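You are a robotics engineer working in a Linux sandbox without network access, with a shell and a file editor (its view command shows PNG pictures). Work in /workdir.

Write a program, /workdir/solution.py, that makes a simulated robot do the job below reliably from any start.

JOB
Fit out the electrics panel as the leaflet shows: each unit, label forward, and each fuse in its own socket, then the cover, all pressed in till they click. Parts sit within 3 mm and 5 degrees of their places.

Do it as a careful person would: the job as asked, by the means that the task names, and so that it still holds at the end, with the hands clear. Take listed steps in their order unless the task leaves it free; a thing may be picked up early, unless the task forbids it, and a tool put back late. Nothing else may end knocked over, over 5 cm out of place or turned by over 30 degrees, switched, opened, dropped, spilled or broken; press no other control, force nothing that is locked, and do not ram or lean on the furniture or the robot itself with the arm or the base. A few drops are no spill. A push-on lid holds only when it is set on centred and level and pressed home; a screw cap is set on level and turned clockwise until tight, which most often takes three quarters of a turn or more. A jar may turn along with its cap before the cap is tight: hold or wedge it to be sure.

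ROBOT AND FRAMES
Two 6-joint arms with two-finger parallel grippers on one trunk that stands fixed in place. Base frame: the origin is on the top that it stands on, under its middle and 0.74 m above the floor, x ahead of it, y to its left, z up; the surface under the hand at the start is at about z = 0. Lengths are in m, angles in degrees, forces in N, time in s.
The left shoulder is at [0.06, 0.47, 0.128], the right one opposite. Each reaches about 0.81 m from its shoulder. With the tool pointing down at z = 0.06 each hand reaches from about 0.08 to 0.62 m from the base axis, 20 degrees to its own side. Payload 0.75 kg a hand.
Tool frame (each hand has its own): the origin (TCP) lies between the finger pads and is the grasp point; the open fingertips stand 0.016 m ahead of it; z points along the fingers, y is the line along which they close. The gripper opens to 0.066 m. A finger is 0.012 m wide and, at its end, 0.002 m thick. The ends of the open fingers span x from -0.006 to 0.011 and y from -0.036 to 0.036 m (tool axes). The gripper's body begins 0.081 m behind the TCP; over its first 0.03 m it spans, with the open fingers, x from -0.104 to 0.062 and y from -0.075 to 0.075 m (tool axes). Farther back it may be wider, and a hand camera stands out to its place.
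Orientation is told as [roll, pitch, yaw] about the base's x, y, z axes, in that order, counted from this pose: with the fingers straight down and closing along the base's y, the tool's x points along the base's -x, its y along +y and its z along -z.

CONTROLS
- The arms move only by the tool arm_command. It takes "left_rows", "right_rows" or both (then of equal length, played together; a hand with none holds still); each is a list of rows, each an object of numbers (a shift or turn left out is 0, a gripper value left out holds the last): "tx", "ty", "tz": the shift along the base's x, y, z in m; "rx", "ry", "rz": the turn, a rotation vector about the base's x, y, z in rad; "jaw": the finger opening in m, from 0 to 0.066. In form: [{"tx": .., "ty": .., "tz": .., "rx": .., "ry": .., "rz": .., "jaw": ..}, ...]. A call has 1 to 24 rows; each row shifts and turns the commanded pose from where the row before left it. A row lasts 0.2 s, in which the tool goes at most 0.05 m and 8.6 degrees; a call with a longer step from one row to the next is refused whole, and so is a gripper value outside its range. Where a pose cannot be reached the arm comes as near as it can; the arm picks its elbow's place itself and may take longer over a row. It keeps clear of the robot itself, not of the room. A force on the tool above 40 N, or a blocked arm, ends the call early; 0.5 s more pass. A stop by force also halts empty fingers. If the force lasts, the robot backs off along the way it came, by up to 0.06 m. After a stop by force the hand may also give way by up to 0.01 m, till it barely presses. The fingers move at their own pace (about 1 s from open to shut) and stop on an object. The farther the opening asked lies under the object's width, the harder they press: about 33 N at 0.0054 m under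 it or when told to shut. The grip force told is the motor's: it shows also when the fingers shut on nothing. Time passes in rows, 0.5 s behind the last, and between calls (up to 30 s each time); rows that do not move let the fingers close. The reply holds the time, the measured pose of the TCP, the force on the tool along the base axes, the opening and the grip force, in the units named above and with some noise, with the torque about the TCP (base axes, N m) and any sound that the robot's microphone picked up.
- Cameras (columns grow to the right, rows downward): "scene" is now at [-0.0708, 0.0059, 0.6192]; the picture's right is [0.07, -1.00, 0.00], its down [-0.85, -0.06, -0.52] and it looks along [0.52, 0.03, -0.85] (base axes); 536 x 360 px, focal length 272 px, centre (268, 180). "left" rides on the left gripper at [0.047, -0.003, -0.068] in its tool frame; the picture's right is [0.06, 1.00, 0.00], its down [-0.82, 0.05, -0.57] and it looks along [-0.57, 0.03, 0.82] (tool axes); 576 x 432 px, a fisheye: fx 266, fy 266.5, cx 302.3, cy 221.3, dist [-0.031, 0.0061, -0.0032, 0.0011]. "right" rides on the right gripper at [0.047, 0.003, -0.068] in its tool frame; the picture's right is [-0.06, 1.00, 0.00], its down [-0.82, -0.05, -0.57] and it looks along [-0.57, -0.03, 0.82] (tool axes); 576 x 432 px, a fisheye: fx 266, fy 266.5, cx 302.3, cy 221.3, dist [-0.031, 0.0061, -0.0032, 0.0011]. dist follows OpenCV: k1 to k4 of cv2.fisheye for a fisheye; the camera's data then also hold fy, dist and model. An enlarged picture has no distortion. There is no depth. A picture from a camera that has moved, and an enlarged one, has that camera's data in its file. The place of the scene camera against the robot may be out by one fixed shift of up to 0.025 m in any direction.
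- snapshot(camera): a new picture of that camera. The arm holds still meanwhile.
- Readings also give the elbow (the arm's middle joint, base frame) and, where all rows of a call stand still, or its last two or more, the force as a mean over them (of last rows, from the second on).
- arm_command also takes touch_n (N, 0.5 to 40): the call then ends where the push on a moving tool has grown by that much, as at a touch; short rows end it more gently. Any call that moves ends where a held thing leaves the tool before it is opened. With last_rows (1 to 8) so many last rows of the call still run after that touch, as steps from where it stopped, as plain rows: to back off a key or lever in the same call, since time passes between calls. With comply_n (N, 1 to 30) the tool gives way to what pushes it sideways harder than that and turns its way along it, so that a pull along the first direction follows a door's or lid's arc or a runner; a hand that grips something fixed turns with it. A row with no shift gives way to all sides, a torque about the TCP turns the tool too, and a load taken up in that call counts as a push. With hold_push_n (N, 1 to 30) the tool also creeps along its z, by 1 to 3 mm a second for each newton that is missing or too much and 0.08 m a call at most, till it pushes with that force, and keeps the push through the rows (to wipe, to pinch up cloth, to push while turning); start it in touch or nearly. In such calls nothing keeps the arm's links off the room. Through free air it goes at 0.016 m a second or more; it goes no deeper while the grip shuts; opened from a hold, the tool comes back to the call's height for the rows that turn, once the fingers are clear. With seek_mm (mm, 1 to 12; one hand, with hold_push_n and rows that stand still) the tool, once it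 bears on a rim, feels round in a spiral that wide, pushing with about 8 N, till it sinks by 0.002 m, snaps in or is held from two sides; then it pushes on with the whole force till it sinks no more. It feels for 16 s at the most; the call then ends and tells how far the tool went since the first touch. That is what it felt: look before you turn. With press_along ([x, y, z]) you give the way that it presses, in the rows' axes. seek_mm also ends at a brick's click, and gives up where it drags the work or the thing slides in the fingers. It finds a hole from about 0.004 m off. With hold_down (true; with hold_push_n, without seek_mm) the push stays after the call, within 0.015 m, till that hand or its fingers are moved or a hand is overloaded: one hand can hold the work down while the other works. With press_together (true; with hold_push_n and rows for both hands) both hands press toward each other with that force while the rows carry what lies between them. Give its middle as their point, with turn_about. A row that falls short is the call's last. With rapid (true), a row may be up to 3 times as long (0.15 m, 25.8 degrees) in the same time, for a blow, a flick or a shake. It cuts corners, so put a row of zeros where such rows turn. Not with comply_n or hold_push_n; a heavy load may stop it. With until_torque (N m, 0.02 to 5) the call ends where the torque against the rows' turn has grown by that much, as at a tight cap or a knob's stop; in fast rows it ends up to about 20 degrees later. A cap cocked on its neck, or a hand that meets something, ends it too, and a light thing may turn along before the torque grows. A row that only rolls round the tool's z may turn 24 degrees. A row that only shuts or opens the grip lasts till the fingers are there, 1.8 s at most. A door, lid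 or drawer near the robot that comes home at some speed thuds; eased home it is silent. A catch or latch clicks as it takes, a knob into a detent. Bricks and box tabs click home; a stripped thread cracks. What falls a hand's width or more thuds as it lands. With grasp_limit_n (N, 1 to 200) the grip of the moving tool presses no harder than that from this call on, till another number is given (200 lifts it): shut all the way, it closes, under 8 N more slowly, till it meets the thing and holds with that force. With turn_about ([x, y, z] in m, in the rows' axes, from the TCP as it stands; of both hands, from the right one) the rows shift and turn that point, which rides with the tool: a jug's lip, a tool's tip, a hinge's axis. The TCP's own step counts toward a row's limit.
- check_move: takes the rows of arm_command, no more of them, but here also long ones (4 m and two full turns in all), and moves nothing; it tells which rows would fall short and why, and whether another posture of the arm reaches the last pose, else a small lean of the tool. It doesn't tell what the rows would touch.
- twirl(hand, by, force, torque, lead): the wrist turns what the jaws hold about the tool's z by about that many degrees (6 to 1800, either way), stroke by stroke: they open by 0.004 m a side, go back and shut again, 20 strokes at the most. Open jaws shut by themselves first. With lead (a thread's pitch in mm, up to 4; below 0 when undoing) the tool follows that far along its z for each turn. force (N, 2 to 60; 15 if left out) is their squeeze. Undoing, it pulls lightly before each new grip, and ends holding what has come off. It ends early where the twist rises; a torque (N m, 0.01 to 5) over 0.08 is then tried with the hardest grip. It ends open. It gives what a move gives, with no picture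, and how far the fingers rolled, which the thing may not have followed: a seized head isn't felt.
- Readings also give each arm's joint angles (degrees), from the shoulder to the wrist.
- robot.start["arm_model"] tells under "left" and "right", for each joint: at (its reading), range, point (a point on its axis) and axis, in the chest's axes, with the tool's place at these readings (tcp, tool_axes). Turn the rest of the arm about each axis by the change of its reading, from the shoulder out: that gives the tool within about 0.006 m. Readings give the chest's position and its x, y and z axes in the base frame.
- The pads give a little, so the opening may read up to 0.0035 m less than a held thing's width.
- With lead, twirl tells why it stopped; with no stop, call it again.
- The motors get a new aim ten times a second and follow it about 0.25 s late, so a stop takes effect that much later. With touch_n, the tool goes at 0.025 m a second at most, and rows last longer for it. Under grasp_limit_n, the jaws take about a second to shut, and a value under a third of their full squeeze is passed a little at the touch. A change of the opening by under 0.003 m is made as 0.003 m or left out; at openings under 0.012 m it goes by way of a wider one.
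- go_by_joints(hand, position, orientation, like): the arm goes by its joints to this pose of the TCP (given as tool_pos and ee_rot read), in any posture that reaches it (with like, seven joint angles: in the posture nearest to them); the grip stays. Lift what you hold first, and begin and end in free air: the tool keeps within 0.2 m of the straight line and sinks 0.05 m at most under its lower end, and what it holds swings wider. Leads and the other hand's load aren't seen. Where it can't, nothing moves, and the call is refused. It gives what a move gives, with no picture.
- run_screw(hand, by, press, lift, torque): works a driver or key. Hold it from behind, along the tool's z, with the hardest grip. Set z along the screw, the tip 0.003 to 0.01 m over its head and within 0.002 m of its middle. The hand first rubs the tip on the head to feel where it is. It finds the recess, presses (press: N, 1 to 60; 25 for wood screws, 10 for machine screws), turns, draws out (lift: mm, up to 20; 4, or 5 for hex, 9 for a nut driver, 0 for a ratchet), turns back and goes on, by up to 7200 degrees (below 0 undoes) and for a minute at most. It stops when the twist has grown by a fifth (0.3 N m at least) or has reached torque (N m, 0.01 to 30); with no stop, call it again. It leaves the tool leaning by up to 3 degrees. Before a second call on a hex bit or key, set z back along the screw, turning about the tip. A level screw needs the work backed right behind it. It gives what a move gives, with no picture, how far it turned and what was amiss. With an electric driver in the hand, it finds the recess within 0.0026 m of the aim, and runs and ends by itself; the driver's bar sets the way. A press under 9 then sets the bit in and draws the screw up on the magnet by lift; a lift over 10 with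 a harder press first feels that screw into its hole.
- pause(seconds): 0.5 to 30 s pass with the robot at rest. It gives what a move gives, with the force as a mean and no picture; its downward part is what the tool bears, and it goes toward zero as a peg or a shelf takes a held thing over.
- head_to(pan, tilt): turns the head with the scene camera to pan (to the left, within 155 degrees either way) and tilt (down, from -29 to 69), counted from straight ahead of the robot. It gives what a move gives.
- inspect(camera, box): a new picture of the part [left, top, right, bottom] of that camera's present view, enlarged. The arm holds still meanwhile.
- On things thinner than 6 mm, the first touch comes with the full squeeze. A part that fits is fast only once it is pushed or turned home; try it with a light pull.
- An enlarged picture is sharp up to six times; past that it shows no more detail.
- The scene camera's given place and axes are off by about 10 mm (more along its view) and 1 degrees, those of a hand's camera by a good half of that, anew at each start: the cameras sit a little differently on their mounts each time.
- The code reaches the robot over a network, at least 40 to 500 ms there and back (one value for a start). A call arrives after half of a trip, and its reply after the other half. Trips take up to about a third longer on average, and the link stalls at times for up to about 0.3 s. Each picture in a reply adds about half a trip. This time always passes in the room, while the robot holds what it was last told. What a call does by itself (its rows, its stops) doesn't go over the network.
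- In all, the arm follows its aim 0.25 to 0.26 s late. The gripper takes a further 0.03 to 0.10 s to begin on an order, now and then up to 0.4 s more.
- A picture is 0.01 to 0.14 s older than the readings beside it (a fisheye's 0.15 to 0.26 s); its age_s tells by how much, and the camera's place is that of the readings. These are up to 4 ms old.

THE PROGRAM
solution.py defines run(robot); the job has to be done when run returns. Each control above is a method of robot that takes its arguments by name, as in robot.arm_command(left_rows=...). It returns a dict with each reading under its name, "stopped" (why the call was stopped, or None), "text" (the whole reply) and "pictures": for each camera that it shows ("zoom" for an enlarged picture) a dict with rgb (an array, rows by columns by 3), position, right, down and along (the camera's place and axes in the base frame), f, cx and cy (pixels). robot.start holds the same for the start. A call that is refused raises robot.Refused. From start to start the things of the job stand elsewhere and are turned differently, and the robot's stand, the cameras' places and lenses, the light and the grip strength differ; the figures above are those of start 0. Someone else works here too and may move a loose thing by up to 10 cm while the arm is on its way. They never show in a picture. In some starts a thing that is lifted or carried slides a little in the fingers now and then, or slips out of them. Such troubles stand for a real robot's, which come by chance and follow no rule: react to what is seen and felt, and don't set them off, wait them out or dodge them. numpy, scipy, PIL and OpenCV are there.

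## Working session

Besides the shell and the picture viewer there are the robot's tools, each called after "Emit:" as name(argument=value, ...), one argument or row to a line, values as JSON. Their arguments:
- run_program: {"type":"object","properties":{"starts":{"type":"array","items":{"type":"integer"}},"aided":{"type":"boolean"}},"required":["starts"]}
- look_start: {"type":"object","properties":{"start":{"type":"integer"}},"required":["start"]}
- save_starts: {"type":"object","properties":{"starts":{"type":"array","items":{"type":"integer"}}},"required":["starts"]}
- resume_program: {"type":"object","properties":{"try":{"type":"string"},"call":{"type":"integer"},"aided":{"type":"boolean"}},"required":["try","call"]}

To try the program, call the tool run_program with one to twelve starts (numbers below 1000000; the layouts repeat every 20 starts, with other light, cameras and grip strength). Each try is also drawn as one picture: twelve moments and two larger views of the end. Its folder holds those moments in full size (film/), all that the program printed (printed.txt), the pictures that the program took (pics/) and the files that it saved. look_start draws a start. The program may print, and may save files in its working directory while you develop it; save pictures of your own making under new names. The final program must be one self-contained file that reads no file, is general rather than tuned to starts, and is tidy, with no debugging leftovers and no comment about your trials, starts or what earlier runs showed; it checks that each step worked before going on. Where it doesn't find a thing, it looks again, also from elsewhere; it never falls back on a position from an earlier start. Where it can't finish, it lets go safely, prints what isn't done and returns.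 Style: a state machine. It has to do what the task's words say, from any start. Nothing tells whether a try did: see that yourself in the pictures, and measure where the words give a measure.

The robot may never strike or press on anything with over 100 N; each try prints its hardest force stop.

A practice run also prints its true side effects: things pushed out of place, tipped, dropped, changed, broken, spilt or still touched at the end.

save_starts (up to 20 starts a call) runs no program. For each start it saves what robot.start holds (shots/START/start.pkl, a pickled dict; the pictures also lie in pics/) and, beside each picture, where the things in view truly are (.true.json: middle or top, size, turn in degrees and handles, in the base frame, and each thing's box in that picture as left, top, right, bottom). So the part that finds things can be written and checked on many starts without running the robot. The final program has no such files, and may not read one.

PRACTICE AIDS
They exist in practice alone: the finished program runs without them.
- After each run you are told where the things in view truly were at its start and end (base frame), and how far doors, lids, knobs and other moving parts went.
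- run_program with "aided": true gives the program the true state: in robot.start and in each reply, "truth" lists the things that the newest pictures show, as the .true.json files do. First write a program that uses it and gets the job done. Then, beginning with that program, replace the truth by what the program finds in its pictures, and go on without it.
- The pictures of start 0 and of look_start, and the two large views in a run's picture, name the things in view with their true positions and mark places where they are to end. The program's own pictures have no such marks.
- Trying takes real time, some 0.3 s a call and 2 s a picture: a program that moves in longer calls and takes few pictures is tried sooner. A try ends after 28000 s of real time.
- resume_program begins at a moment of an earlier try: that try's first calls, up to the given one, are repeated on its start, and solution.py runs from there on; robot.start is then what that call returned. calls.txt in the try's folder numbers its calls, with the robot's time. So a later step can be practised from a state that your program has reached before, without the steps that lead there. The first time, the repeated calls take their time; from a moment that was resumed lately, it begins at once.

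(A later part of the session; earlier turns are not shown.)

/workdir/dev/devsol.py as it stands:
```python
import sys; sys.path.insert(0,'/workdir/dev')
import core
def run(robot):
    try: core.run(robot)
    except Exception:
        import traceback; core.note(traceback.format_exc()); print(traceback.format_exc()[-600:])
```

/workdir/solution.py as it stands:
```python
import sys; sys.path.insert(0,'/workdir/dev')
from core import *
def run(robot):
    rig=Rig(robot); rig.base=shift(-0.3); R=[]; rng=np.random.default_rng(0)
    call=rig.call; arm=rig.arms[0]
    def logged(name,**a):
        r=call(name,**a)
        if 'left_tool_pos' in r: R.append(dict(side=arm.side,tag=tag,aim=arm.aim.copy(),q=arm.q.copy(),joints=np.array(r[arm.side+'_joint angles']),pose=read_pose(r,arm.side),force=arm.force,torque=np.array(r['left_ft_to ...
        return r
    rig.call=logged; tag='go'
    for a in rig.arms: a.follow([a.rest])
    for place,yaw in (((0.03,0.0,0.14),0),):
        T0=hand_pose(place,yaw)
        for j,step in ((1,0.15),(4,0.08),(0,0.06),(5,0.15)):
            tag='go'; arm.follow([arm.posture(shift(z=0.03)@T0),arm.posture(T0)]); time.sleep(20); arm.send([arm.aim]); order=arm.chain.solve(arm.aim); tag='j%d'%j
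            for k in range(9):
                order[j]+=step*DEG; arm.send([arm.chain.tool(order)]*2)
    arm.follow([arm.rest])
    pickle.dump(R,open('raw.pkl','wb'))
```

```bash
cd /workdir; cat src/i_job.py
```

```text
# ---------------------------------------------------------------- the job

State = enum.Enum("State", "SET_UP CHOOSE FIND PICK INSPECT HAND_OVER INSERT CHECK PRESS RECOVER FINISH DONE")
SURE, LIKELY = 1.05, 0.65
ATTEMPTS = 8


class Job:
    """The state machine. Each state is a method of the same name that returns the next state."""

    def __init__(self, robot):
        self.rig = Rig(robot)
        self.room, self.places, self.fitted = [], {}, []
        self.todo, self.part = list(PARTS), None
        self.holds, self.failed, self.refuted = [], [], []
        self.attempts, self.key_known, self.clicked = 0, False, False

    def run(self):
        state = State.SET_UP
        while state is not State.DONE:
            note("=====", state.name, self.part and self.part.name, DEV["t"])
            try:
                state = getattr(self, state.name.lower())()
            except (Trouble, self.rig.robot.Refused) as trouble:
                note("TROUBLE", trouble)
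                self.attempts += 1
                state = State.RECOVER if self.attempts < ATTEMPTS + 3 else State.DONE

    # ---- what is where

    @property
    def holder(self):
        return next((arm for arm in self.rig.arms if arm.part), None)

    def things(self, without=None):
        """The room and the parts in it."""
        return self.room + [(part.shape, T) for part, T in self.places.items() if part is not without]

    def known(self, view, without):
        """All that may show in a view, but for one part."""
        arms = [arm.bodies()[:1] if arm is view.arm else arm.bodies() for arm in self.rig.arms]
        things = self.room + [(part.shape, T) for part, T in self.places.items() if part is not without and not part.clear]
        return things + arms[0] + arms[1]

    # ---- moving

    def travel(self, arm, q, jaw=None):
        other = self.rig.other(arm)
        for margin in (0.018, 0.008):
            route = find_route(arm, q, self.things() + other.bodies() + other.cargo(), margin)
            if route:
                return arm.follow(route, 0.7 if arm.part else 1.0, jaw)
        raise Trouble(f"no way for the {arm.side} arm")

    def park(self, *arms):
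        for arm in arms:
            if np.abs(arm.q - arm.rest).max() > 5 * DEG:
                self.travel(arm, arm.rest)

    def withdraw(self, arm, opening):
        """Lets go and draws the fingers back."""
        arm.relax()
        arm.set_jaw(opening)
        arm.part = None
        arm.follow(arm.line(arm.tool() @ shift(z=-STANDOFF), 0.012), 0.6)

    # ---- looking

    def calibrate_arm(self, arm):
        side = -arm.chain.sign
        looks = (((0, 0.03, 0.04), 0, (0, 0), 0.22), ((0, 0.02, 0.04), -80, (-15, 0), 0.17), ((-0.01, 0, 0.04), 60, (-20, -10), 0.17),
                 ((0, 0, 0.04), -20, (-25, 20), 0.2), ((-0.02, 0.2, 0.02), -100, (0, 0), 0.22))
        sightings = 0
        for k, (target, yaw, lean, distance) in enumerate(looks):
            T = hand_pose((0, 0, 0), yaw * side, np.multiply(lean, (side, 1)))
            T[:3, 3] = np.multiply(target, (1, side, 1)) - apply(T @ arm.told_mount, distance * unit((0, -0.28, 1)))
            self.travel(arm, np.clip(arm.posture(T), JOINT_LOW, JOINT_HIGH))
            if k == 0:
                self.rig.measure_mount(arm)
            sightings += self.rig.sight(arm.enlarge(WIDE_BOX), arm.bodies()[:1])
        self.park(arm)
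        if sightings < 3:
            raise Trouble(f"the {arm.side} camera doesn't find the panel")

    def zoom_on(self, part, point, guesses, cast):
        """The best fit of a part in an enlarged scene picture of a point."""
        view = self.rig.scene_view([point])
        view.cast, known = cast, self.known(view, part)
        fit = search_part(part, view, point, known, guesses)[0]
        if np.linalg.norm(apply(fit.T, part.middle) - point) > 0.4 * part.radius:
            fit = search_part(part, view, apply(fit.T, part.middle), known, [fit.T])[0]
        note("zoom", part.name, fit.merit, apply(fit.T, part.middle) / MM)
        note_truth(part, fit.T)
        return fit

    def survey(self, parts):
        """Finds loose parts with the scene camera: first where they were last seen, then wherever one may lie."""
        overview = self.rig.scene_view(area(-0.24, 0.22, -0.38, 0.38))
        balance(overview, self.known(overview, None)[2:])
        tiles = []
        for part in parts:
            stands = [] if part.keyed or part.clear else [shift(*holder.corners.mean(0)[:2], 0.0195) for holder, _ in HOLDERS]
            guesses = [self.places.pop(part)] if part in self.places else []
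            scored = [(refine(part, T, patch_for(part, overview, apply(T, part.middle), self.known(overview, part)), self.known(overview, part)), T)
                      for T in guesses + stands]
            note("overview", part.name, [f.merit for f, _ in scored])
            if guesses and part is not self.part and scored[0][0].merit > 0.75 and alike(part, scored[0][0].T, guesses[0], 0.006, 20):
                self.places[part] = guesses[0]
                continue
            fits = [self.zoom_on(part, apply(T, part.middle), [T], overview.cast) for _, T in sorted(scored, key=lambda s: -s[0].merit)[:1]]
            if not fits or fits[0].merit < SURE - 0.15:
                tiles = tiles or [self.rig.scene_view(area(x, x + 0.26, y, y + 0.44)) for x in (-0.28, -0.04) for y in (-0.42, -0.02)]
                for tile in tiles:
                    tile.cast = overview.cast
                spots = [p for p in hints(part, tiles, self.known(overview, part))
                         if all(np.linalg.norm(p - wrong) > part.radius for other, wrong in self.refuted if other is part)]
                for point in spots[:8]:
                    fits.append(self.zoom_on(part, point, [], overview.cast))
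                    if fits[-1].merit > SURE:
                        break
            best = max(fits, key=lambda fit: fit.merit, default=None)
            if best and best.merit > LIKELY:
                self.places[part] = best.T @ part.flip if part.clear and best.T[2, 2] < -0.5 else best.T

    def look_for(self, arm, expected, resting):
        """The pose of the part near an expected one, as an arm's camera sees it."""
        part, point = self.part, apply(expected, self.part.middle)
        view = arm.look_at(point, 1.9 * part.radius)
        known = self.known(view, part)
        balance(view, known[2:])
        fits = search_part(part, view, point, known, [expected], resting)
        T = nearest_twin(part, fits[0].T, expected)
        note("look", arm.side, fits[0].merit, fits[0].score, tw(inv(expected) @ T))
        note_truth(part, T)
        note_view("look", view, [(part.shape, T)], known, part.clear)
        return T if fits[0].merit > LIKELY - 0.1 else None

    def measure_hold(self, arm):
        """Finds anew how the part sits between the fingers."""
        part = self.part
        if arm.opening < self.holds[0].width - 0.005 or arm.opening < 0.0008:
            arm.part = None
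            raise Trouble(f"the {part.name} has left the fingers")
        T = arm.tool() @ arm.held
        view = arm.look_at(apply(T, part.middle), 1.3 * part.radius)
        known, A = self.known(view, part), adjoint(arm.held)
        loose = A.T @ weights((5, 0.7, 5), (1.5, 10, 1.5)) @ A
        fits = [fit_pose([view], part.shape, T, known, (T, loose), reaches, 5.0, part.clear) for reaches in ((36, 18, 9, 4, 3), (12, 6, 3))]
        fit = max(fits, key=lambda f: f.score)
        T = nearest_twin(part, fit.T, T)
        note("hold", arm.side, [f.score for f in fits], fit.count, arm.opening / MM, tw(inv(arm.tool()) @ T @ inv(arm.held)), "sd", np.sqrt(np.diag(np.linalg.inv(fit.info + loose))) / np.r_[[MM] * 3, [DEG] * 3])
        note_truth(part, T)
        note_view("hold", view, [(part.shape, T), known[-7] if arm.side == "left" else known[-1]], (), part.clear)
        arm.held = inv(arm.tool()) @ T

    def read_key(self, arm):
        """Shows a unit's plug to the scene camera to see which way its key and label point."""
        part, eye = self.part, self.rig.scene_pose[:3, 3]
        towards = np.einsum("nji,nj->ni", air()[:, :3, :3], unit(eye - air()[:, :3, 3]))
        costs = np.where(towards[:, 2] < -0.6, 6 * (1 + towards[:, 2]), np.inf)
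        hand = Shape(fingers(arm.opening).solids + PALM.solids)
        for corner in itertools.product((-0.012, 0.012), (-0.012, 0.012), [0.002]):
            costs[np.isfinite(hand.cast(apply(arm.held, corner), towards @ arm.held[:3, :3].T)[0])] = np.inf
        for _ in range(3):
            T = pose_in_air(part, [self.holds[0]._replace(grip=inv(arm.held))], self.things() + self.rig.other(arm).bodies(), costs)
            if T is None:
                break
            self.travel(arm, arm.posture(T @ inv(arm.held)))
            self.measure_hold(arm)
            T = arm.tool() @ arm.held
            view = self.rig.scene_view([apply(T, part.middle)])
            known = self.known(view, part)
            fits = [fit for fit in search_part(part, view, apply(T, part.middle), known, [T], False) if alike(part, fit.T, T, 0.015, 20)]
            if fits:
                seen, margin = find_key(part, fits[0].T, view, known)
                note("show", fits[0].merit, margin, tw(inv(T) @ seen))
                note_truth(part, seen)
                note_view("show", facing(view, apply(T, part.middle), part.radius / 100), [(part.shape, seen)], known)
                if margin > 0.12:
                    arm.held = inv(arm.tool()) @ nearest_twin(part, T, seen)
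                    self.key_known = True
                    return
            costs[towards @ unit(apply(inv(T), eye)) > np.cos(20 * DEG)] = np.inf
        raise Trouble(f"the key of the {part.name} doesn't show")

    def sight_seat(self, arm):
        """Where the part's seat lies by an arm's own readings, from a picture of the panel."""
        view = arm.enlarge(WIDE_BOX)
        others = [(part.shape, self.places[part]) for part in self.fitted] + arm.bodies()[:1] + arm.cargo()
        fit = place_camera([view], others, weights(3, 1), (14, 8, 4, 2))
        note("seat", fit.score, fit.count, tw(inv(self.part.seat) @ view.T @ inv(fit.T) @ self.part.seat))
        if fit.score < 0.4:
            raise Trouble("the panel doesn't show")
        return view.T @ inv(fit.T) @ self.part.seat

    # ---- handling

    def plan(self):
        """Chooses the holds for the part, from where it lies or is held."""
        part, arm = self.part, self.holder
        options = []
        for twin in part.twins[:1] if part.keyed else part.twins:
            place = arm.tool() @ arm.held @ twin if arm else self.places[part] @ twin
            present = arm and Hold(arm, inv(arm.held @ twin), self.holds[0].width)
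            cost, holds = plan_holds(self.rig, part, place, present, self.things(part), self.failed)
            options.append((cost + gap(place, part.seat)[1] / 120, holds, twin))
        _, holds, twin = min(options, key=lambda option: option[0])
        if not holds:
            raise Trouble(f"no way to hold the {part.name}")
        self.holds = holds
        if arm:
            arm.held = arm.held @ twin
        else:
            self.places[part] = self.places[part] @ twin

    def grasp(self, hold, T, resting):
        """From the standoff, brings a hand onto the part at T and shuts it."""
        arm, grip, width = hold
        arm.follow(arm.line(T @ grip @ shift(z=-0.032)), jaw=max(wide_enough(width), 0.04))
        seen = self.look_for(arm, T, resting)
        if seen is None or not alike(self.part, seen, T, 0.008, 12):
            raise Trouble(f"the {self.part.name} isn't where it was")
        arm.set_jaw(wide_enough(width))
        arm.glide(seen @ grip, CONTACT)
        arm.set_jaw(0)
        note("grasp", arm.side, arm.opening / MM, width / MM, tw(inv(seen @ grip) @ arm.tool()))
        if not max(width - 0.005, 0.0008) < arm.opening < width + 0.003:
            self.failed.append(hold)
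            raise Trouble(f"the fingers missed the {self.part.name}")
        held = inv(arm.tool()) @ seen
        return shift(y=-apply(held, apply(grip, CONTACT))[1]) @ held

    def push(self, arm, point, height):
        """Presses down with a point of the tool, harder and harder, till the part clicks home or sinks no more."""
        start, force = arm.tool(), 0
        self.rig.heard, sunk, level = "", 0.0, arm.q
        for strength in (4, 8, 12, 16, 20, 24, 27, 30, 33):
            deeper = arm.posture(shift(z=-sunk) @ start)
            arm.nudge(deeper - level + arm.yielding((force - strength) * EZ, point))
            force, level = strength, deeper
            sunk = apply(start, point)[2] - apply(arm.tool(), point)[2]
            note("   push", strength, (height - sunk) / MM, arm.force, tw(inv(self.part.seat) @ arm.tool() @ inv(start) @ self.part.seat))
            self.clicked = "click" in self.rig.heard
            if self.clicked or arm.force[2] > 34 or (force >= 12 and height - sunk > self.part.travel - 0.002):
                break
        return height - sunk

    # ---- states

    def set_up(self):
        rig = self.rig
        for arm in rig.arms:
            arm.follow([arm.rest])
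        if not any(rig.find_station(tilt) for tilt in (50, 56, 44)):
            raise Trouble("the panel isn't in sight")
        self.room = FIXTURES + [(LEAFLET, find_leaflet(rig.scene))] + [(shape, rig.base) for shape in TRUNK]
        note("leaflet", tw(self.room[-4][1]))
        for arm in rig.arms:
            self.calibrate_arm(arm)
        self.room[-len(TRUNK):] = [(shape, rig.base) for shape in TRUNK]
        return State.CHOOSE

    def choose(self):
        if not self.todo:
            return State.FINISH
        self.part, self.attempts, self.failed = self.todo.pop(0), 0, []
        return State.FIND

    def find(self):
        self.park(*self.rig.arms)
        self.survey([self.part] + self.todo)
        if self.part not in self.places:
            raise Trouble(f"the {self.part.name} isn't in sight")
        self.key_known = not self.part.keyed
        return State.PICK

    def pick(self):
        part = self.part
        for _ in range(3):
            self.plan()
            arm, grip, _ = self.holds[0]
            expected = self.places[part]
            self.park(self.rig.other(arm))
            self.travel(arm, arm.posture(expected @ grip @ shift(z=-STANDOFF - 0.015)), OPEN)
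            seen = self.look_for(arm, expected, True)
            if seen is None:
                self.refuted.append((part, apply(self.places.pop(part), part.middle)))
                raise Trouble(f"the {part.name} isn't where it seemed to be")
            self.places[part] = seen
            if alike(part, seen, expected, 0.008, 8):
                break
        arm.part, arm.held = part, self.grasp(self.holds[0], seen, True)
        del self.places[part]
        arm.follow(arm.line(shift(z=0.045) @ arm.tool(), 0.012), 0.5)
        return State.INSPECT

    def inspect(self):
        arm = self.holder
        self.measure_hold(arm)
        if not self.key_known:
            self.read_key(arm)
        self.plan()
        return State.INSERT if len(self.holds) == 1 else State.HAND_OVER

    def hand_over(self):
        part, (giver, _, width), hold = self.part, *self.holds[:2]
        taker = hold.arm
        meeting = pose_in_air(part, self.holds[:2], self.things())
        if meeting is None:
            raise Trouble("the hands can't meet")
        self.travel(giver, giver.posture(meeting @ inv(giver.held)))
        self.measure_hold(giver)
        expected = giver.tool() @ giver.held
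        self.travel(taker, taker.posture(expected @ hold.grip @ shift(z=-STANDOFF - 0.015)), OPEN)
        seen = self.look_for(taker, expected, False)
        if seen is None or not alike(part, seen, expected, 0.02, 15):
            self.failed.append(hold)
            raise Trouble(f"the {taker.side} camera doesn't find the {part.name}")
        taker.part, taker.held = part, self.grasp(hold, seen, False)
        self.holds = self.holds[1:]
        self.withdraw(giver, min(width + 0.02, OPEN))
        self.park(giver)
        self.key_known = not part.round
        return State.INSPECT

    def insert(self):
        part, arm = self.part, self.holder

        def over(height):
            return seat @ shift(z=height) @ inv(arm.held)

        def offset():
            return untwist(inv(seat) @ arm.tool() @ arm.held)

        seat = part.seat
        self.travel(arm, arm.posture(over(part.travel + HOVER)))
        for k, height in enumerate((0.012, 0.005, 0.004, 0.004, 0.004)):
            self.measure_hold(arm)
            seat = self.sight_seat(arm)
            note("align", offset() / np.r_[[MM] * 3, [DEG] * 3])
            if k >= 2 and np.hypot(*offset()[:2]) < 0.0006 and np.linalg.norm(offset()[3:]) < 1.2 * DEG:
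                break
            arm.glide(over(part.travel + height), arm.held[:3, 3], 0.0004)
        note_scene(self.rig, part.seat[:3, 3])
        for height in np.arange(part.travel + 0.002, -0.001, -0.002):
            arm.nudge(arm.posture(over(height)) - (arm.q if height > part.travel - 0.001 else arm.posture(over(height + 0.002))))
            note("   enter", height / MM, offset() / np.r_[[MM] * 3, [DEG] * 3], arm.force)
            if offset()[2] > height + 0.003:
                break
        left = self.push(arm, arm.held[:3, 3], offset()[2])
        note_scene(self.rig, part.seat[:3, 3])
        if left > part.travel - 0.002:
            raise Trouble(f"the {part.name} missed its socket")
        self.places[part] = part.seat
        self.withdraw(arm, min(just_free(self.holds[0].width), OPEN))
        return State.CHECK

    def check(self):
        part, arm = self.part, self.holds[0].arm
        arm.set_jaw(OPEN)
        seat = self.sight_seat(arm)
        view = arm.look_at(apply(seat, part.middle), 1.5 * part.radius)
        view.T = part.seat @ inv(seat) @ view.T
        fit = fit_pose([view], part.shape, part.seat, self.known(view, part), (part.seat, weights((1, 1, 4), 2)), (24, 12, 6, 3), 5.0, part.clear)
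        note("check", self.clicked, fit.score, tw(inv(part.seat) @ fit.T))
        note_truth(part, fit.T)
        note_view("check", view, [(part.shape, fit.T)], self.known(view, part), part.clear)
        self.fitted.append(part)
        return State.CHOOSE

    def recover(self):
        for arm in self.rig.arms:
            if arm.part:
                arm.relax()
                arm.follow(arm.line(shift(z=0.03) @ arm.tool(), 0.012), 0.5)
            elif arm.opening < 0.06:
                self.withdraw(arm, min(arm.opening + 0.015, OPEN))
        if self.attempts >= 3:
            return State.DONE
        return State.INSPECT if self.holder else State.FIND

    def finish(self):
        self.park(*self.rig.arms)
        return State.DONE


def run(robot):
    Job(robot).run()
```

```bash
cd /workdir; cp dev/devsol.py solution.py; grep -n "=====" runs/014_start0/log.txt | cut -c1-80; ls runs/014_start0/dbg | grep jpg | tr '\n' ' '; cat tmp/an.py | head -40; cat mont.py; cat dev/data.py dev/t16.py
```

```text
1:  0 ===== SET_UP None 0
34: 35 ===== CHOOSE None 94.20
35: 35 ===== FIND ignition unit 94.20
78: 57 ===== PICK ignition unit 94.20
97: 69 ===== INSPECT ignition unit 182.40
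107: 73 ===== HAND_OVER ignition unit 188.50
134: 93 ===== INSPECT ignition unit 236.80
138: 94 ===== INSERT ignition unit 236.80
255:159 ===== CHECK ignition unit 325.50
260:162 ===== CHOOSE ignition unit 327.60
261:162 ===== FIND voltage regulator 327.60
274:166 ===== PICK voltage regulator 334.00
302:183 ===== INSPECT voltage regulator 372.30
312:187 ===== HAND_OVER voltage regulator 377.90
336:205 ===== INSPECT voltage regulator 423.40
340:206 ===== INSERT voltage regulator 423.40
417:249 ===== CHECK voltage regulator 487.00
422:252 ===== CHOOSE voltage regulator 488.90
423:252 ===== FIND starter relay 488.90
435:256 ===== PICK starter relay 495.50
454:268 ===== INSPECT starter relay 532.00
465:273 ===== HAND_OVER starter relay 541.00
491:292 ===== INSPECT starter relay 591.90
495:293 ===== INSERT starter relay 591.90
614:357 ===== RECOVER starter relay 686.60
620:362 ===== INSPECT starter relay 696.40
624:363 ===== INSERT starter relay 696.40
693:399 ===== RECOVER starter relay 745.60
696:401 ===== INSPECT starter relay 749.30
700:402 ===== INSERT starter relay 749.30
812:464 ===== CHECK starter relay 833.70
817:467 ===== CHOOSE starter relay 835.60
818:467 ===== FIND flasher relay 835.60
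831:473 ===== PICK flasher relay 846.70
852:486 ===== INSPECT flasher relay 879.60
863:491 ===== HAND_OVER flasher relay 889.10
891:510 ===== INSPECT flasher relay 934.70
913:520 ===== INSERT flasher relay 955.60
1029:585 ===== CHECK flasher relay 1057.50
1034:588 ===== CHOOSE flasher relay 1059.60
1035:588 ===== FIND red fuse 1059.60
1047:593 ===== PICK red fuse 1066.10
1057:597 ===== RECOVER red fuse 1084.10
1061:600 ===== FIND red fuse 1092.20
1071:604 ===== PICK red fuse 1096.30
1081:608 ===== RECOVER red fuse 1111.40
1085:611 ===== FIND red fuse 1119.30
1095:615 ===== PICK red fuse 1123.20
1105:619 ===== RECOVER red fuse 1138.00
059_look.jpg 061_look.jpg 070_hold.jpg 072_hold.jpg 073_show.jpg 076_hold.jpg 078_look.jpg 080_look.jpg 094_hold.jpg 096_hold.jpg 106_hold.jpg 115_hold.jpg 124_hold.jpg 133_hold.jpg 142_scene.jpg 156_scene.jpg 162_check.jpg 168_look.jpg 170_look.jpg 184_hold.jpg 186_hold.jpg 187_show.jpg 190_hold.jpg 192_look.jpg 194_look.jpg 206_hold.jpg 208_hold.jpg 217_hold.jpg 226_hold.jpg 228_scene.jpg 246_scene.jpg 252_check.jpg 258_look.jpg 260_look.jpg 269_hold.jpg 272_hold.jpg 273_show.jpg 276_hold.jpg 278_look.jpg 280_look.jpg 293_hold.jpg 296_hold.jpg 306_hold.jpg 315_hold.jpg 324_hold.jpg 333_hold.jpg 342_scene.jpg 363_hold.jpg 365_hold.jpg 375_hold.jpg 384_hold.jpg 393_hold.jpg 402_hold.jpg 404_hold.jpg 414_hold.jpg 423_hold.jpg 426_hold.jpg 435_hold.jpg 444_scene.jpg 461_scene.jpg 467_check.jpg 475_look.jpg 477_look.jpg 487_hold.jpg 490_hold.jpg 491_show.jpg 493_hold.jpg 495_look.jpg 497_look.jpg 511_hold.jpg 513_hold.jpg 514_show.jpg 516_hold.jpg 517_show.jpg 519_hold.jpg 520_show.jpg 524_hold.jpg 532_hold.jpg 541_hold.jpg 550_hold.jpg 559_hold.jpg 568_scene.jpg 582_scene.jpg 588_check.jpg 595_look.jpg 597_look.jpg 606_look.jpg 608_look.jpg 617_look.jpg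 619_look.jpg import sys; sys.path.insert(0,'/workdir/dev')
from core import *
R=pickle.load(open(sys.argv[1]+'/raw.pkl','rb'))
class Ro: start=pickle.load(open('/workdir/shots/0/start.pkl','rb'))
arm=Rig(Ro).arms[0]; ch=arm.chain
for r in R:
    q=r['joints'][[0,1,3,4,5,6]]*DEG
    tau=np.r_[r['force'],r['torque']]@ch.jacobian(q)
    if r['tag']=='go' or r is R[-1]: o0=ch.solve(r['aim']); q0=q; p0=r['pose'][:3,3]; continue
    print('%-5s'%r['tag'],_fmt if 0 else '',(ch.solve(r['aim'])-o0)/DEG,(q-q0)/DEG,-tau,(r['pose'][:3,3]-p0)/MM)
import sys,cv2,numpy as np
def mont(files,out,cols=3,w=None):
    ims=[cv2.imread(f) if isinstance(f,str) else f for f in files]
    H=max(i.shape[0] for i in ims); W=max(i.shape[1] for i in ims)
    if w: H=int(H*w/W); W=w
    o=[]
    for f,i in zip(files,ims):
        s=min(H/i.shape[0],W/i.shape[1]); 
        i=cv2.resize(i,None,fx=s,fy=s,interpolation=cv2.INTER_AREA if s<1 else cv2.INTER_CUBIC)
        c=np.zeros((H,W,3),np.uint8); c[:i.shape[0],:i.shape[1]]=i[:H,:W]
        if isinstance(f,str): cv2.putText(c,f.split('/')[-1],(3,14),0,0.5,(0,255,255),1)
        o.append(c)
    while len(o)%cols: o.append(np.zeros((H,W,3),np.uint8))
    cv2.imwrite(out,np.vstack([np.hstack(o[k:k+cols]) for k in range(0,len(o),cols)]))
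if __name__=='__main__':
    mont(sys.argv[4:],sys.argv[1],int(sys.argv[2]),int(sys.argv[3]) or None)
from core import *
def load(d):
    D=pickle.load(open(d+'/log.pkl','rb')); V=[]
    for e in D['L']:
        v=View(dict(rgb=e['rgb'],f=e['f'],cx=e['centre'][0]+.5,cy=e['centre'][1]+.5,right=EX,down=EY,along=EZ,position=EX))
        v.T,v.told,v.tag,v.name,v.side,v.q,v.arms=e['T'],e['told'],e['tag'],e.get('name'),e['side'],e['q'],e['arms']
        v.hand=[(fingers(a[2]),a[1]) for a,s in zip(e['arms'],('left','right')) if s==e['side']]
        V.append(v)
    D['V']=V; return D
def bgr(v,g=1): return np.clip(v.rgb[:,:,::-1]*g,0,255).astype(np.uint8)
# planner on the true layouts
from data import *
import glob
from multiprocessing import Pool
class R: start=pickle.load(open('/workdir/shots/0/start.pkl','rb'))
def one(r):
    import io; DEV['out']=io.StringIO()
    D=load(r); rig=Rig(R); rig.base=D['W']
    for a in rig.arms: a.q=a.rest
    lf=D['truth'].get('electrics leaflet',dict(centre=(0.27-D['W'][0,3],0,0)))['centre']
    room=FIXTURES+[(LEAFLET,shift(lf[0]+D['W'][0,3]-0.09,lf[1]))]+[(s,rig.base) for s in TRUNK]
    places={}
    for part in PARTS:
        v=[v for v in D['V'] if v.tag=='szoom' and v.name==part.name][0]; balance(v,room[2:])
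        T=search_part(part,v,apply(D['W'],D['truth'][part.name]['centre']),room)[0].T
        if part.clear and T[2,2]<-0.5: T=T@shift(*part.middle)@turn(EY,180)@shift(*-part.middle)
        places[part]=T
    out=[]
    for part in PARTS:
        t=time.time(); T=places.pop(part); obs=room+[(p.shape,P) for p,P in places.items()]
        c,h=min([plan_holds(rig,part,T@tw_,None,obs,[]) for tw_ in ([HERE] if part.keyed else part.twins)],key=lambda x:x[0])
        out.append('%.1f %s %.0fs'%(c,''.join(x.arm.side[0] for x in h),time.time()-t)); places[part]=part.seat
    print(r[-3:],' | '.join(out),flush=True)
    return DEV['out'].getvalue()
runs=[r for r in sorted(glob.glob('/workdir/runs/01[23]_*')) if os.path.exists(r+'/log.pkl')][:int(sys.argv[1])]
cv2.setNumThreads(1)
with Pool(2) as P: open('/workdir/tmp/o.txt','w').write('\n'.join(P.map(one,runs,1)))
```

```bash
cd /workdir; sed -n '/===== INSERT ignition/,/===== CHOOSE/p' runs/014_start0/log.txt | cut -c1-200 | head -90
```

```text
 94 ===== INSERT ignition unit 236.80
 95    TEXT left joints allow a turn about the tool's z of: [130.0, -210.0]
 96 hold left (0.30 0.28) 227.40 23.00 [1.20 0.33 3.32 0.80 -0.82 -0.09] sd [0.22 0.08 0.08 0.11 0.24 0.09]
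 96    truth  ignition unit est-true [0.01 0.11 -0.70] tilt 1.0/1 yaw 0.2/-90 true-seat [0.58 4.00 40]
 97 seat 0.62 665.60 [-0.03 0.57 -0.59 0.07 0.03 0.01]
 97 align [0.25 3.27 40 -0.73 0.69 0.18]
 98    TEXT left joints allow a turn about the tool's z of: [130.0, -210.0]
 99    TEXT left joints allow a turn about the tool's z of: [130.0, -210.0]
 99    glide 0 0.65 [-0.08 0.28 -0.46 0.04 0.37 -0.10]
100    TEXT left joints allow a turn about the tool's z of: [130.0, -210.0]
100    glide 1 2.21 [0.06 0.24 0.01 -0.17 -0.10 0.05]
101    TEXT left joints allow a turn about the tool's z of: [130.0, -210.0]
101    glide 2 1.16 [0.08 -0.07 0.21 -0.03 0.00 0.06]
102    TEXT left joints allow a turn about the tool's z of: [130.0, -210.0]
102    glide 3 0.71 [-0.05 -0.18 0.23 0.10 -0.07 -0.08]
103    TEXT left joints allow a turn about the tool's z of: [130.0, -210.0]
103    glide 4 2.71 [-0.05 0.04 -0.44 -0.00 0.03 -0.08]
104    TEXT left joints allow a turn about the tool's z of: [130.0, -210.0]
104    glide 5 0.42 [-0.04 0.01 0.03 0.03 0.02 -0.07]
105    TEXT left joints allow a turn about the tool's z of: [130.0, -210.0]
106 hold left (0.28 0.29) 234.00 23.00 [-0.26 -0.16 0.22 -0.05 0.53 0.36] sd [0.17 0.08 0.08 0.11 0.19 0.10]
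106    truth  ignition unit est-true [0.27 -0.07 -1.06] tilt 0.7/0 yaw -0.4/-90 true-seat [-0.42 1.00 23]
107 seat 0.61 649.70 [0.14 0.23 -0.09 0.04 0.03 0.08]
107 align [-0.36 1.07 22 0.69 0.10 -0.44]
108    TEXT left joints allow a turn about the tool's z of: [130.0, -210.0]
108    glide 0 1.27 [0.16 0.28 -0.34 -0.15 0.16 0.24]
109    TEXT left joints allow a turn about the tool's z of: [130.0, -210.0]
109    glide 1 0.66 [-0.00 0.07 -0.19 -0.03 0.06 0.06]
110    TEXT left joints allow a turn about the tool's z of: [130.0, -210.0]
110    glide 2 0.76 [-0.07 -0.00 -0.00 0.06 0.16 -0.01]
111    TEXT left joints allow a turn about the tool's z of: [130.0, -210.0]
111    glide 3 0.98 [0.06 -0.24 0.30 0.03 -0.19 -0.18]
112    TEXT left joints allow a turn about the tool's z of: [130.0, -210.0]
112    glide 4 0.88 [0.08 -0.26 0.30 -0.11 -0.29 0.15]
113    TEXT left joints allow a turn about the tool's z of: [130.0, -210.0]
113    glide 5 0.50 [-0.02 -0.16 0.24 -0.04 -0.27 0.04]
114    TEXT left joints allow a turn about the tool's z of: [130.0, -210.0]
115 hold left (0.32 0.31) 234.60 23.00 [0.27 -0.24 -0.21 0.05 -0.52 0.82] sd [0.18 0.08 0.08 0.11 0.20 0.10]
115    truth  ignition unit est-true [0.41 0.09 -0.80] tilt 0.8/1 yaw -0.7/-90 true-seat [-1.42 0.00 18]
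116 seat 0.62 604.50 [-0.23 0.37 -0.14 0.12 -0.01 0.03]
116 align [-0.94 -0.58 17 -0.82 0.34 -0.70]
117    TEXT left joints allow a turn about the tool's z of: [130.0, -210.0]
117    glide 0 0.98 [-0.01 0.22 -0.34 -0.16 0.19 -0.21]
118    TEXT left joints allow a turn about the tool's z of: [130.0, -210.0]
118    glide 1 1.54 [0.01 0.21 -0.15 -0.02 -0.14 0.10]
119    TEXT left joints allow a turn about the tool's z of: [130.0, -210.0]
119    glide 2 1.42 [-0.02 0.16 -0.09 0.27 0.10 -0.45]
120    TEXT left joints allow a turn about the tool's z of: [130.0, -210.0]
120    glide 3 1.26 [0.04 0.05 0.04 -0.35 -0.05 0.66]
121    TEXT left joints allow a turn about the tool's z of: [130.0, -210.0]
121    glide 4 1.02 [-0.19 0.00 0.04 0.27 0.13 -0.42]
122    TEXT left joints allow a turn about the tool's z of: [130.0, -210.0]
122    glide 5 2.53 [0.16 -0.09 -0.24 -0.18 -0.01 0.46]
123    TEXT left joints allow a turn about the tool's z of: [130.0, -210.0]
124 hold left (0.28 0.27) 232.20 23.00 [0.96 0.51 -0.29 0.24 -1.56 -1.21] sd [0.29 0.07 0.08 0.09 0.32 0.08]
124    truth  ignition unit est-true [0.44 0.25 -0.62] tilt 1.2/0 yaw 1.0/-89 true-seat [-2.42 1.00 14]
125 seat 0.63 625.50 [0.11 0.20 0.40 0.10 -0.02 0.03]
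125 align [-2.23 0.50 13 -1.27 0.33 1.00]
126    TEXT left joints allow a turn about the tool's z of: [130.0, -210.0]
126    glide 0 3.67 [-0.10 -0.08 -0.54 0.15 0.38 -0.05]
127    TEXT left joints allow a turn about the tool's z of: [130.0, -210.0]
127    glide 1 2.39 [0.08 0.08 -0.57 -0.12 0.41 0.05]
128    TEXT left joints allow a turn about the tool's z of: [130.0, -210.0]
128    glide 2 4.49 [0.05 0.14 0.61 0.04 -0.55 0.05]
129    TEXT left joints allow a turn about the tool's z of: [130.0, -210.0]
129    glide 3 1.65 [-0.17 0.01 -0.00 0.03 0.17 -0.19]
130    TEXT left joints allow a turn about the tool's z of: [130.0, -210.0]
130    glide 4 2.07 [-0.03 0.07 -0.42 0.01 0.12 0.04]
131    TEXT left joints allow a turn about the tool's z of: [130.0, -210.0]
131    glide 5 1.16 [0.02 -0.09 0.04 -0.07 -0.24 0.09]
132    TEXT left joints allow a turn about the tool's z of: [130.0, -210.0]
133 hold left (0.28 0.27) 231.70 23.00 [-0.96 -0.39 0.41 -0.15 1.60 0.79] sd [0.18 0.08 0.08 0.10 0.20 0.10]
133    truth  ignition unit est-true [-0.08 -0.68 -1.05] tilt 2.3/2 yaw -1.3/-91 true-seat [-2.42 3.00 17]
134 seat 0.63 687.30 [0.28 0.07 -0.00 0.01 -0.04 0.06]
134 align [-2.93 3.35 16 2.24 0.39 -1.33]
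135    TEXT left joints allow a turn about the tool's z of: [130.0, -210.0]
135    glide 0 1.94 [-0.01 0.21 -0.38 -0.00 -0.08 0.35]
136    TEXT left joints allow a turn about the tool's z of: [130.0, -210.0]
136    glide 1 1.63 [-0.02 -0.19 0.44 0.02 -0.09 -0.05]
137    TEXT left joints allow a turn about the tool's z of: [130.0, -210.0]
137    glide 2 0.74 [0.01 -0.22 0.27 0.01 -0.16 0.28]
138    TEXT left joints allow a turn about the tool's z of: [130.0, -210.0]
138    glide 3 1.84 [0.01 0.29 -0.63 -0.00 0.22 -0.13]
139    TEXT left joints allow a turn about the tool's z of: [130.0, -210.0]
139    glide 4 2.01 [-0.01 0.29 -0.52 0.07 0.04 0.14]
140    TEXT left joints allow a turn about the tool's z of: [130.0, -210.0]
140    glide 5 2.94 [-0.00 -0.32 0.95 -0.20 -0.52 -0.21]
141    TEXT left joints allow a turn about the tool's z of: [130.0, -210.0]
143    TEXT left joints allow a turn about the tool's z of: [130.0, -210.0]
143    enter 14.00 [0.14 0.94 12 0.21 0.01 -0.23] [8.00 -11 1.30]
```

```bash
cd /workdir; D=runs/014_start0/dbg; python mont.py tmp/m.png 4 400 $D/096_hold.jpg $D/124_hold.jpg $D/208_hold.jpg $D/296_hold.jpg $D/524_hold.jpg $D/162_check.jpg $D/595_look.jpg $D/597_look.jpg $D/491_show.jpg $D/514_show.jpg $D/517_show.jpg $D/520_show.jpg; ls runs/014_start0; ls runs/014_start0/film | head -20
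```

```text
calls.txt
dbg
film
film.png
log.txt
pics
printed.txt
solution.py
00_0s.png
01_42s.png
02_83s.png
03_124s.png
04_182s.png
05_263s.png
06_410s.png
07_568s.png
08_740s.png
09_866s.png
10_1017s.png
11_1146s.png
```

View /workdir/tmp/m.png

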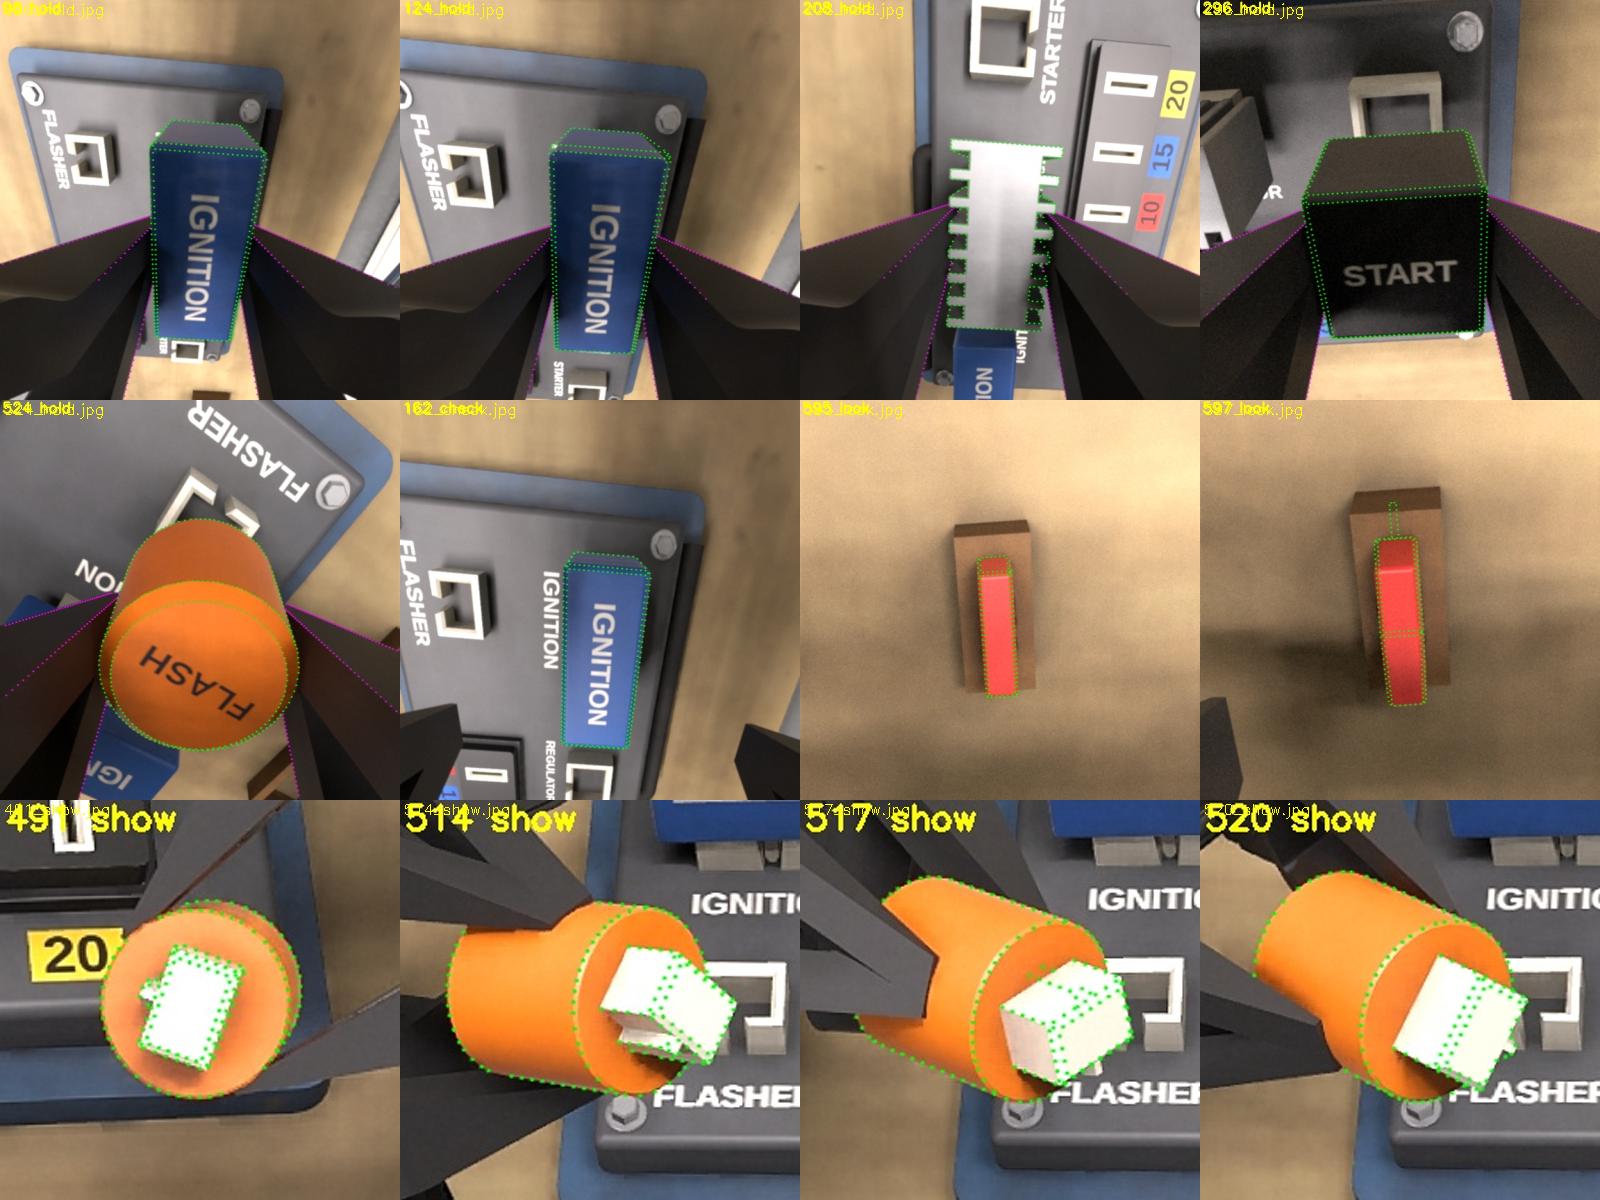

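View /workdir/start0/pics/000_scene.png

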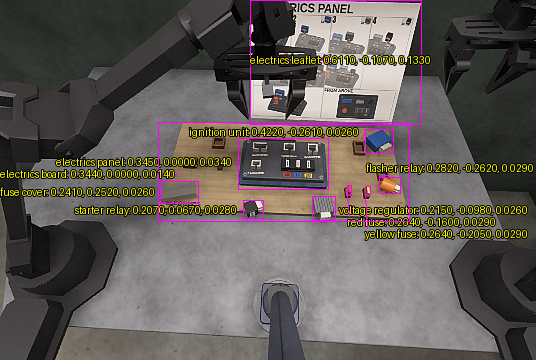

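```bash
cd /workdir; grep -v "joints allow" runs/014_start0/log.txt | grep -E "enter|push|heard|check" | cut -c1-150 | sed -n '1,32p;75,95p'; grep -v "joints allow" runs/014_start0/log.txt | grep -E -A1 "^ ?[0-9]+ hold" | grep -v "^--" | cut -c1-150 | sed -n '1,10p'
```

```text
143    enter 14.00 [0.14 0.94 12 0.21 0.01 -0.23] [8.00 -11 1.30]
144    enter 12.00 [-0.90 0.45 12 0.11 0.12 0.17] [1.00 -1.70 -0.30]
145    enter 10.00 [-0.42 -0.32 11 -0.09 0.03 0.17] [3.00 -3.70 2.50]
146    enter 8.00 [-0.14 -0.99 9.93 -0.29 -0.06 0.17] [2.40 -3.80 2.80]
147    enter 6.00 [-0.14 -0.81 9.53 -0.19 -0.06 0.17] [-2.30 3.90 4.80]
148    push 4 9.23 [3.90 -3.30 15] [0.11 0.10 -0.30 -0.10 0.00 -0.10]
149    push 8 2.62 [1.80 -2.30 3.20] [-0.48 1.12 -6.90 0.42 0.38 0.01]
150    push 12 0.42 [-2.20 3.40 13] [-0.19 0.71 -9.10 0.01 0.10 0.01]
151    push 16 0.32 [2.80 -2.10 20] [-0.19 0.51 -9.20 0.01 0.10 0.01]
152    push 20 -0.28 [-2.00 4.40 21] [-0.39 0.60 -9.80 0.01 0.10 0.01]
153    push 24 -0.37 [-1.00 3.40 28] [-0.29 0.60 -9.90 0.00 -0.00 0.01]
154    push 27 -0.37 [3.40 -4.00 34] [-0.29 0.50 -9.90 -0.10 0.00 0.01]
155    push 30 -0.47 [3.80 -3.10 37] [-0.09 0.49 -10 -0.10 -0.10 0.01]
162 check False 0.54 [0.04 -0.03 -1.04 0.72 -0.09 0.48]
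229    enter 14.00 [0.05 -0.63 17 -0.01 0.13 -0.21] [7.90 -11 1.70]
230    enter 12.00 [-0.01 0.98 9.45 -0.01 0.03 -0.08] [8.20 -11 0.30]
231    enter 10.00 [-0.23 0.60 7.59 -0.22 -0.15 -0.01] [-3.00 3.40 -2.90]
232    enter 8.00 [-0.34 0.68 7.57 -0.12 -0.16 -0.12] [0.70 -2.40 1.10]
233    enter 6.00 [-0.33 0.68 7.28 -0.12 -0.15 -0.02] [2.50 -4.00 2.70]
234    enter 4.00 [-0.02 0.47 5.36 -0.02 -0.16 -0.01] [1.70 -2.70 2.70]
235    enter 2.00 [-0.41 0.59 2.07 -0.12 -0.16 -0.01] [4.00 -5.30 2.50]
236    enter 0.00 [-0.12 0.59 1.28 -0.13 -0.25 0.02] [2.20 -4.20 2.20]
237    push 4 0.61 [5.00 -7.00 12] [0.12 -0.17 -0.66 -0.20 0.01 0.10]
238    push 8 0.61 [4.40 -6.00 14] [0.02 -0.07 -0.66 -0.20 0.01 0.10]
239    push 12 0.50 [4.70 -6.70 16] [-0.06 -0.06 -0.77 -0.19 0.11 0.17]
240    push 16 -0.68 [5.60 -7.10 18] [0.41 -0.55 -1.95 -0.30 0.01 0.01]
241    push 20 -0.86 [1.00 -2.20 24] [0.70 -0.94 -2.12 -0.40 -0.08 0.03]
242    push 24 -0.86 [-4.30 6.00 20] [0.62 -0.94 -2.13 -0.40 0.02 0.01]
243    push 27 -0.87 [1.00 -3.10 25] [0.53 -0.83 -2.14 -0.39 0.11 -0.02]
244    push 30 -0.96 [3.80 -7.10 31] [0.45 -0.91 -2.22 -0.48 0.21 -0.05]
245    push 33 -1.17 [1.00 -1.40 31] [0.53 -0.83 -2.44 -0.39 0.11 -0.02]
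252 check False 0.70 [-0.35 0.07 -1.88 0.12 0.37 0.05]
580    push 24 -0.00 [-1.10 1.10 34] [0.30 -0.09 -7.03 0.27 0.14 0.11]
581    push 27 -0.21 [-0.30 2.40 34] [0.30 -0.09 -7.23 0.27 0.14 0.11]
588 check False 0.88 [-0.02 -0.19 0.01 0.17 -0.21 -0.74]
 70 hold right (0.65 0.65) 294.20 55.00 [-0.56 -0.02 0.12 -0.21 0.25 0.03] sd [0.14 0.06 0.04 0.11 0.17 0.33]
 70    truth  ignition unit est-true [0.56 -0.26 -1.60] tilt 90.1/90 yaw 13.0/123 true-seat [50 -322 3.10]
 72 hold right (0.68 0.68) 295.10 55.00 [-0.23 0.07 -0.01 0.18 0.59 -0.06] sd [0.14 0.06 0.04 0.11 0.17 0.31]
 72    truth  ignition unit est-true [-0.39 1.03 -0.46] tilt 138.6/138 yaw -49.9/52 true-seat [-140 -132 60]
 76 hold right (0.50 0.50) 294.40 55.00 [-0.22 0.12 0.26 0.24 0.93 -0.17] sd [0.14 0.06 0.04 0.10 0.18 0.27]
 76    truth  ignition unit est-true [-0.63 1.32 0.90] tilt 19.7/19 yaw -49.8/-143 true-seat [-179 7.00 61]
 94 hold left (0.50 0.50) 234.60 23.20 [-0.38 -0.24 -0.09 -1.04 0.13 -0.10] sd [0.19 0.08 0.08 0.11 0.21 0.09]
 94    truth  ignition unit est-true [-0.02 -1.03 -1.06] tilt 18.4/19 yaw -49.8/-143 true-seat [-179 8.00 59]
 96 hold left (0.30 0.28) 227.40 23.00 [1.20 0.33 3.32 0.80 -0.82 -0.09] sd [0.22 0.08 0.08 0.11 0.24 0.09]
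 96    truth  ignition unit est-true [0.01 0.11 -0.70] tilt 1.0/1 yaw 0.2/-90 true-seat [0.58 4.00 40]
```

```bash
cd /workdir; cat runs/014_start0/printed.txt | tail -20 | cut -c1-300; head -5 runs/014_start0/calls.txt | cut -c1-200; ls -la --time-style=full-iso runs/014_start0/solution.py runs/014_start0/film.png runs/014_start0/dbg/059_look.jpg runs/014_start0/dbg/619_look.jpg; du -sh runs; df -h /workdir | tail -1
```

```text
1 4.6 s arm_command
2 7.7 s arm_command
3 9.2 s head_to
4 9.7 s inspect
5 11.6 s inspect
-rw-r--r-- 1 agent agent  100800 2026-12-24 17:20:28.819575338 +0000 runs/014_start0/dbg/059_look.jpg
-rw-r--r-- 1 agent agent   93745 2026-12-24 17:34:52.641332961 +0000 runs/014_start0/dbg/619_look.jpg
-rw-r--r-- 1 agent agent 1438928 1970-01-01 00:00:00.000000000 +0000 runs/014_start0/film.png
-rw-r--r-- 1 agent agent     219 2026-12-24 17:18:07.280010271 +0000 runs/014_start0/solution.py
1.9G	runs
/dev/vda        252G  3.5G   78G   5% /
```

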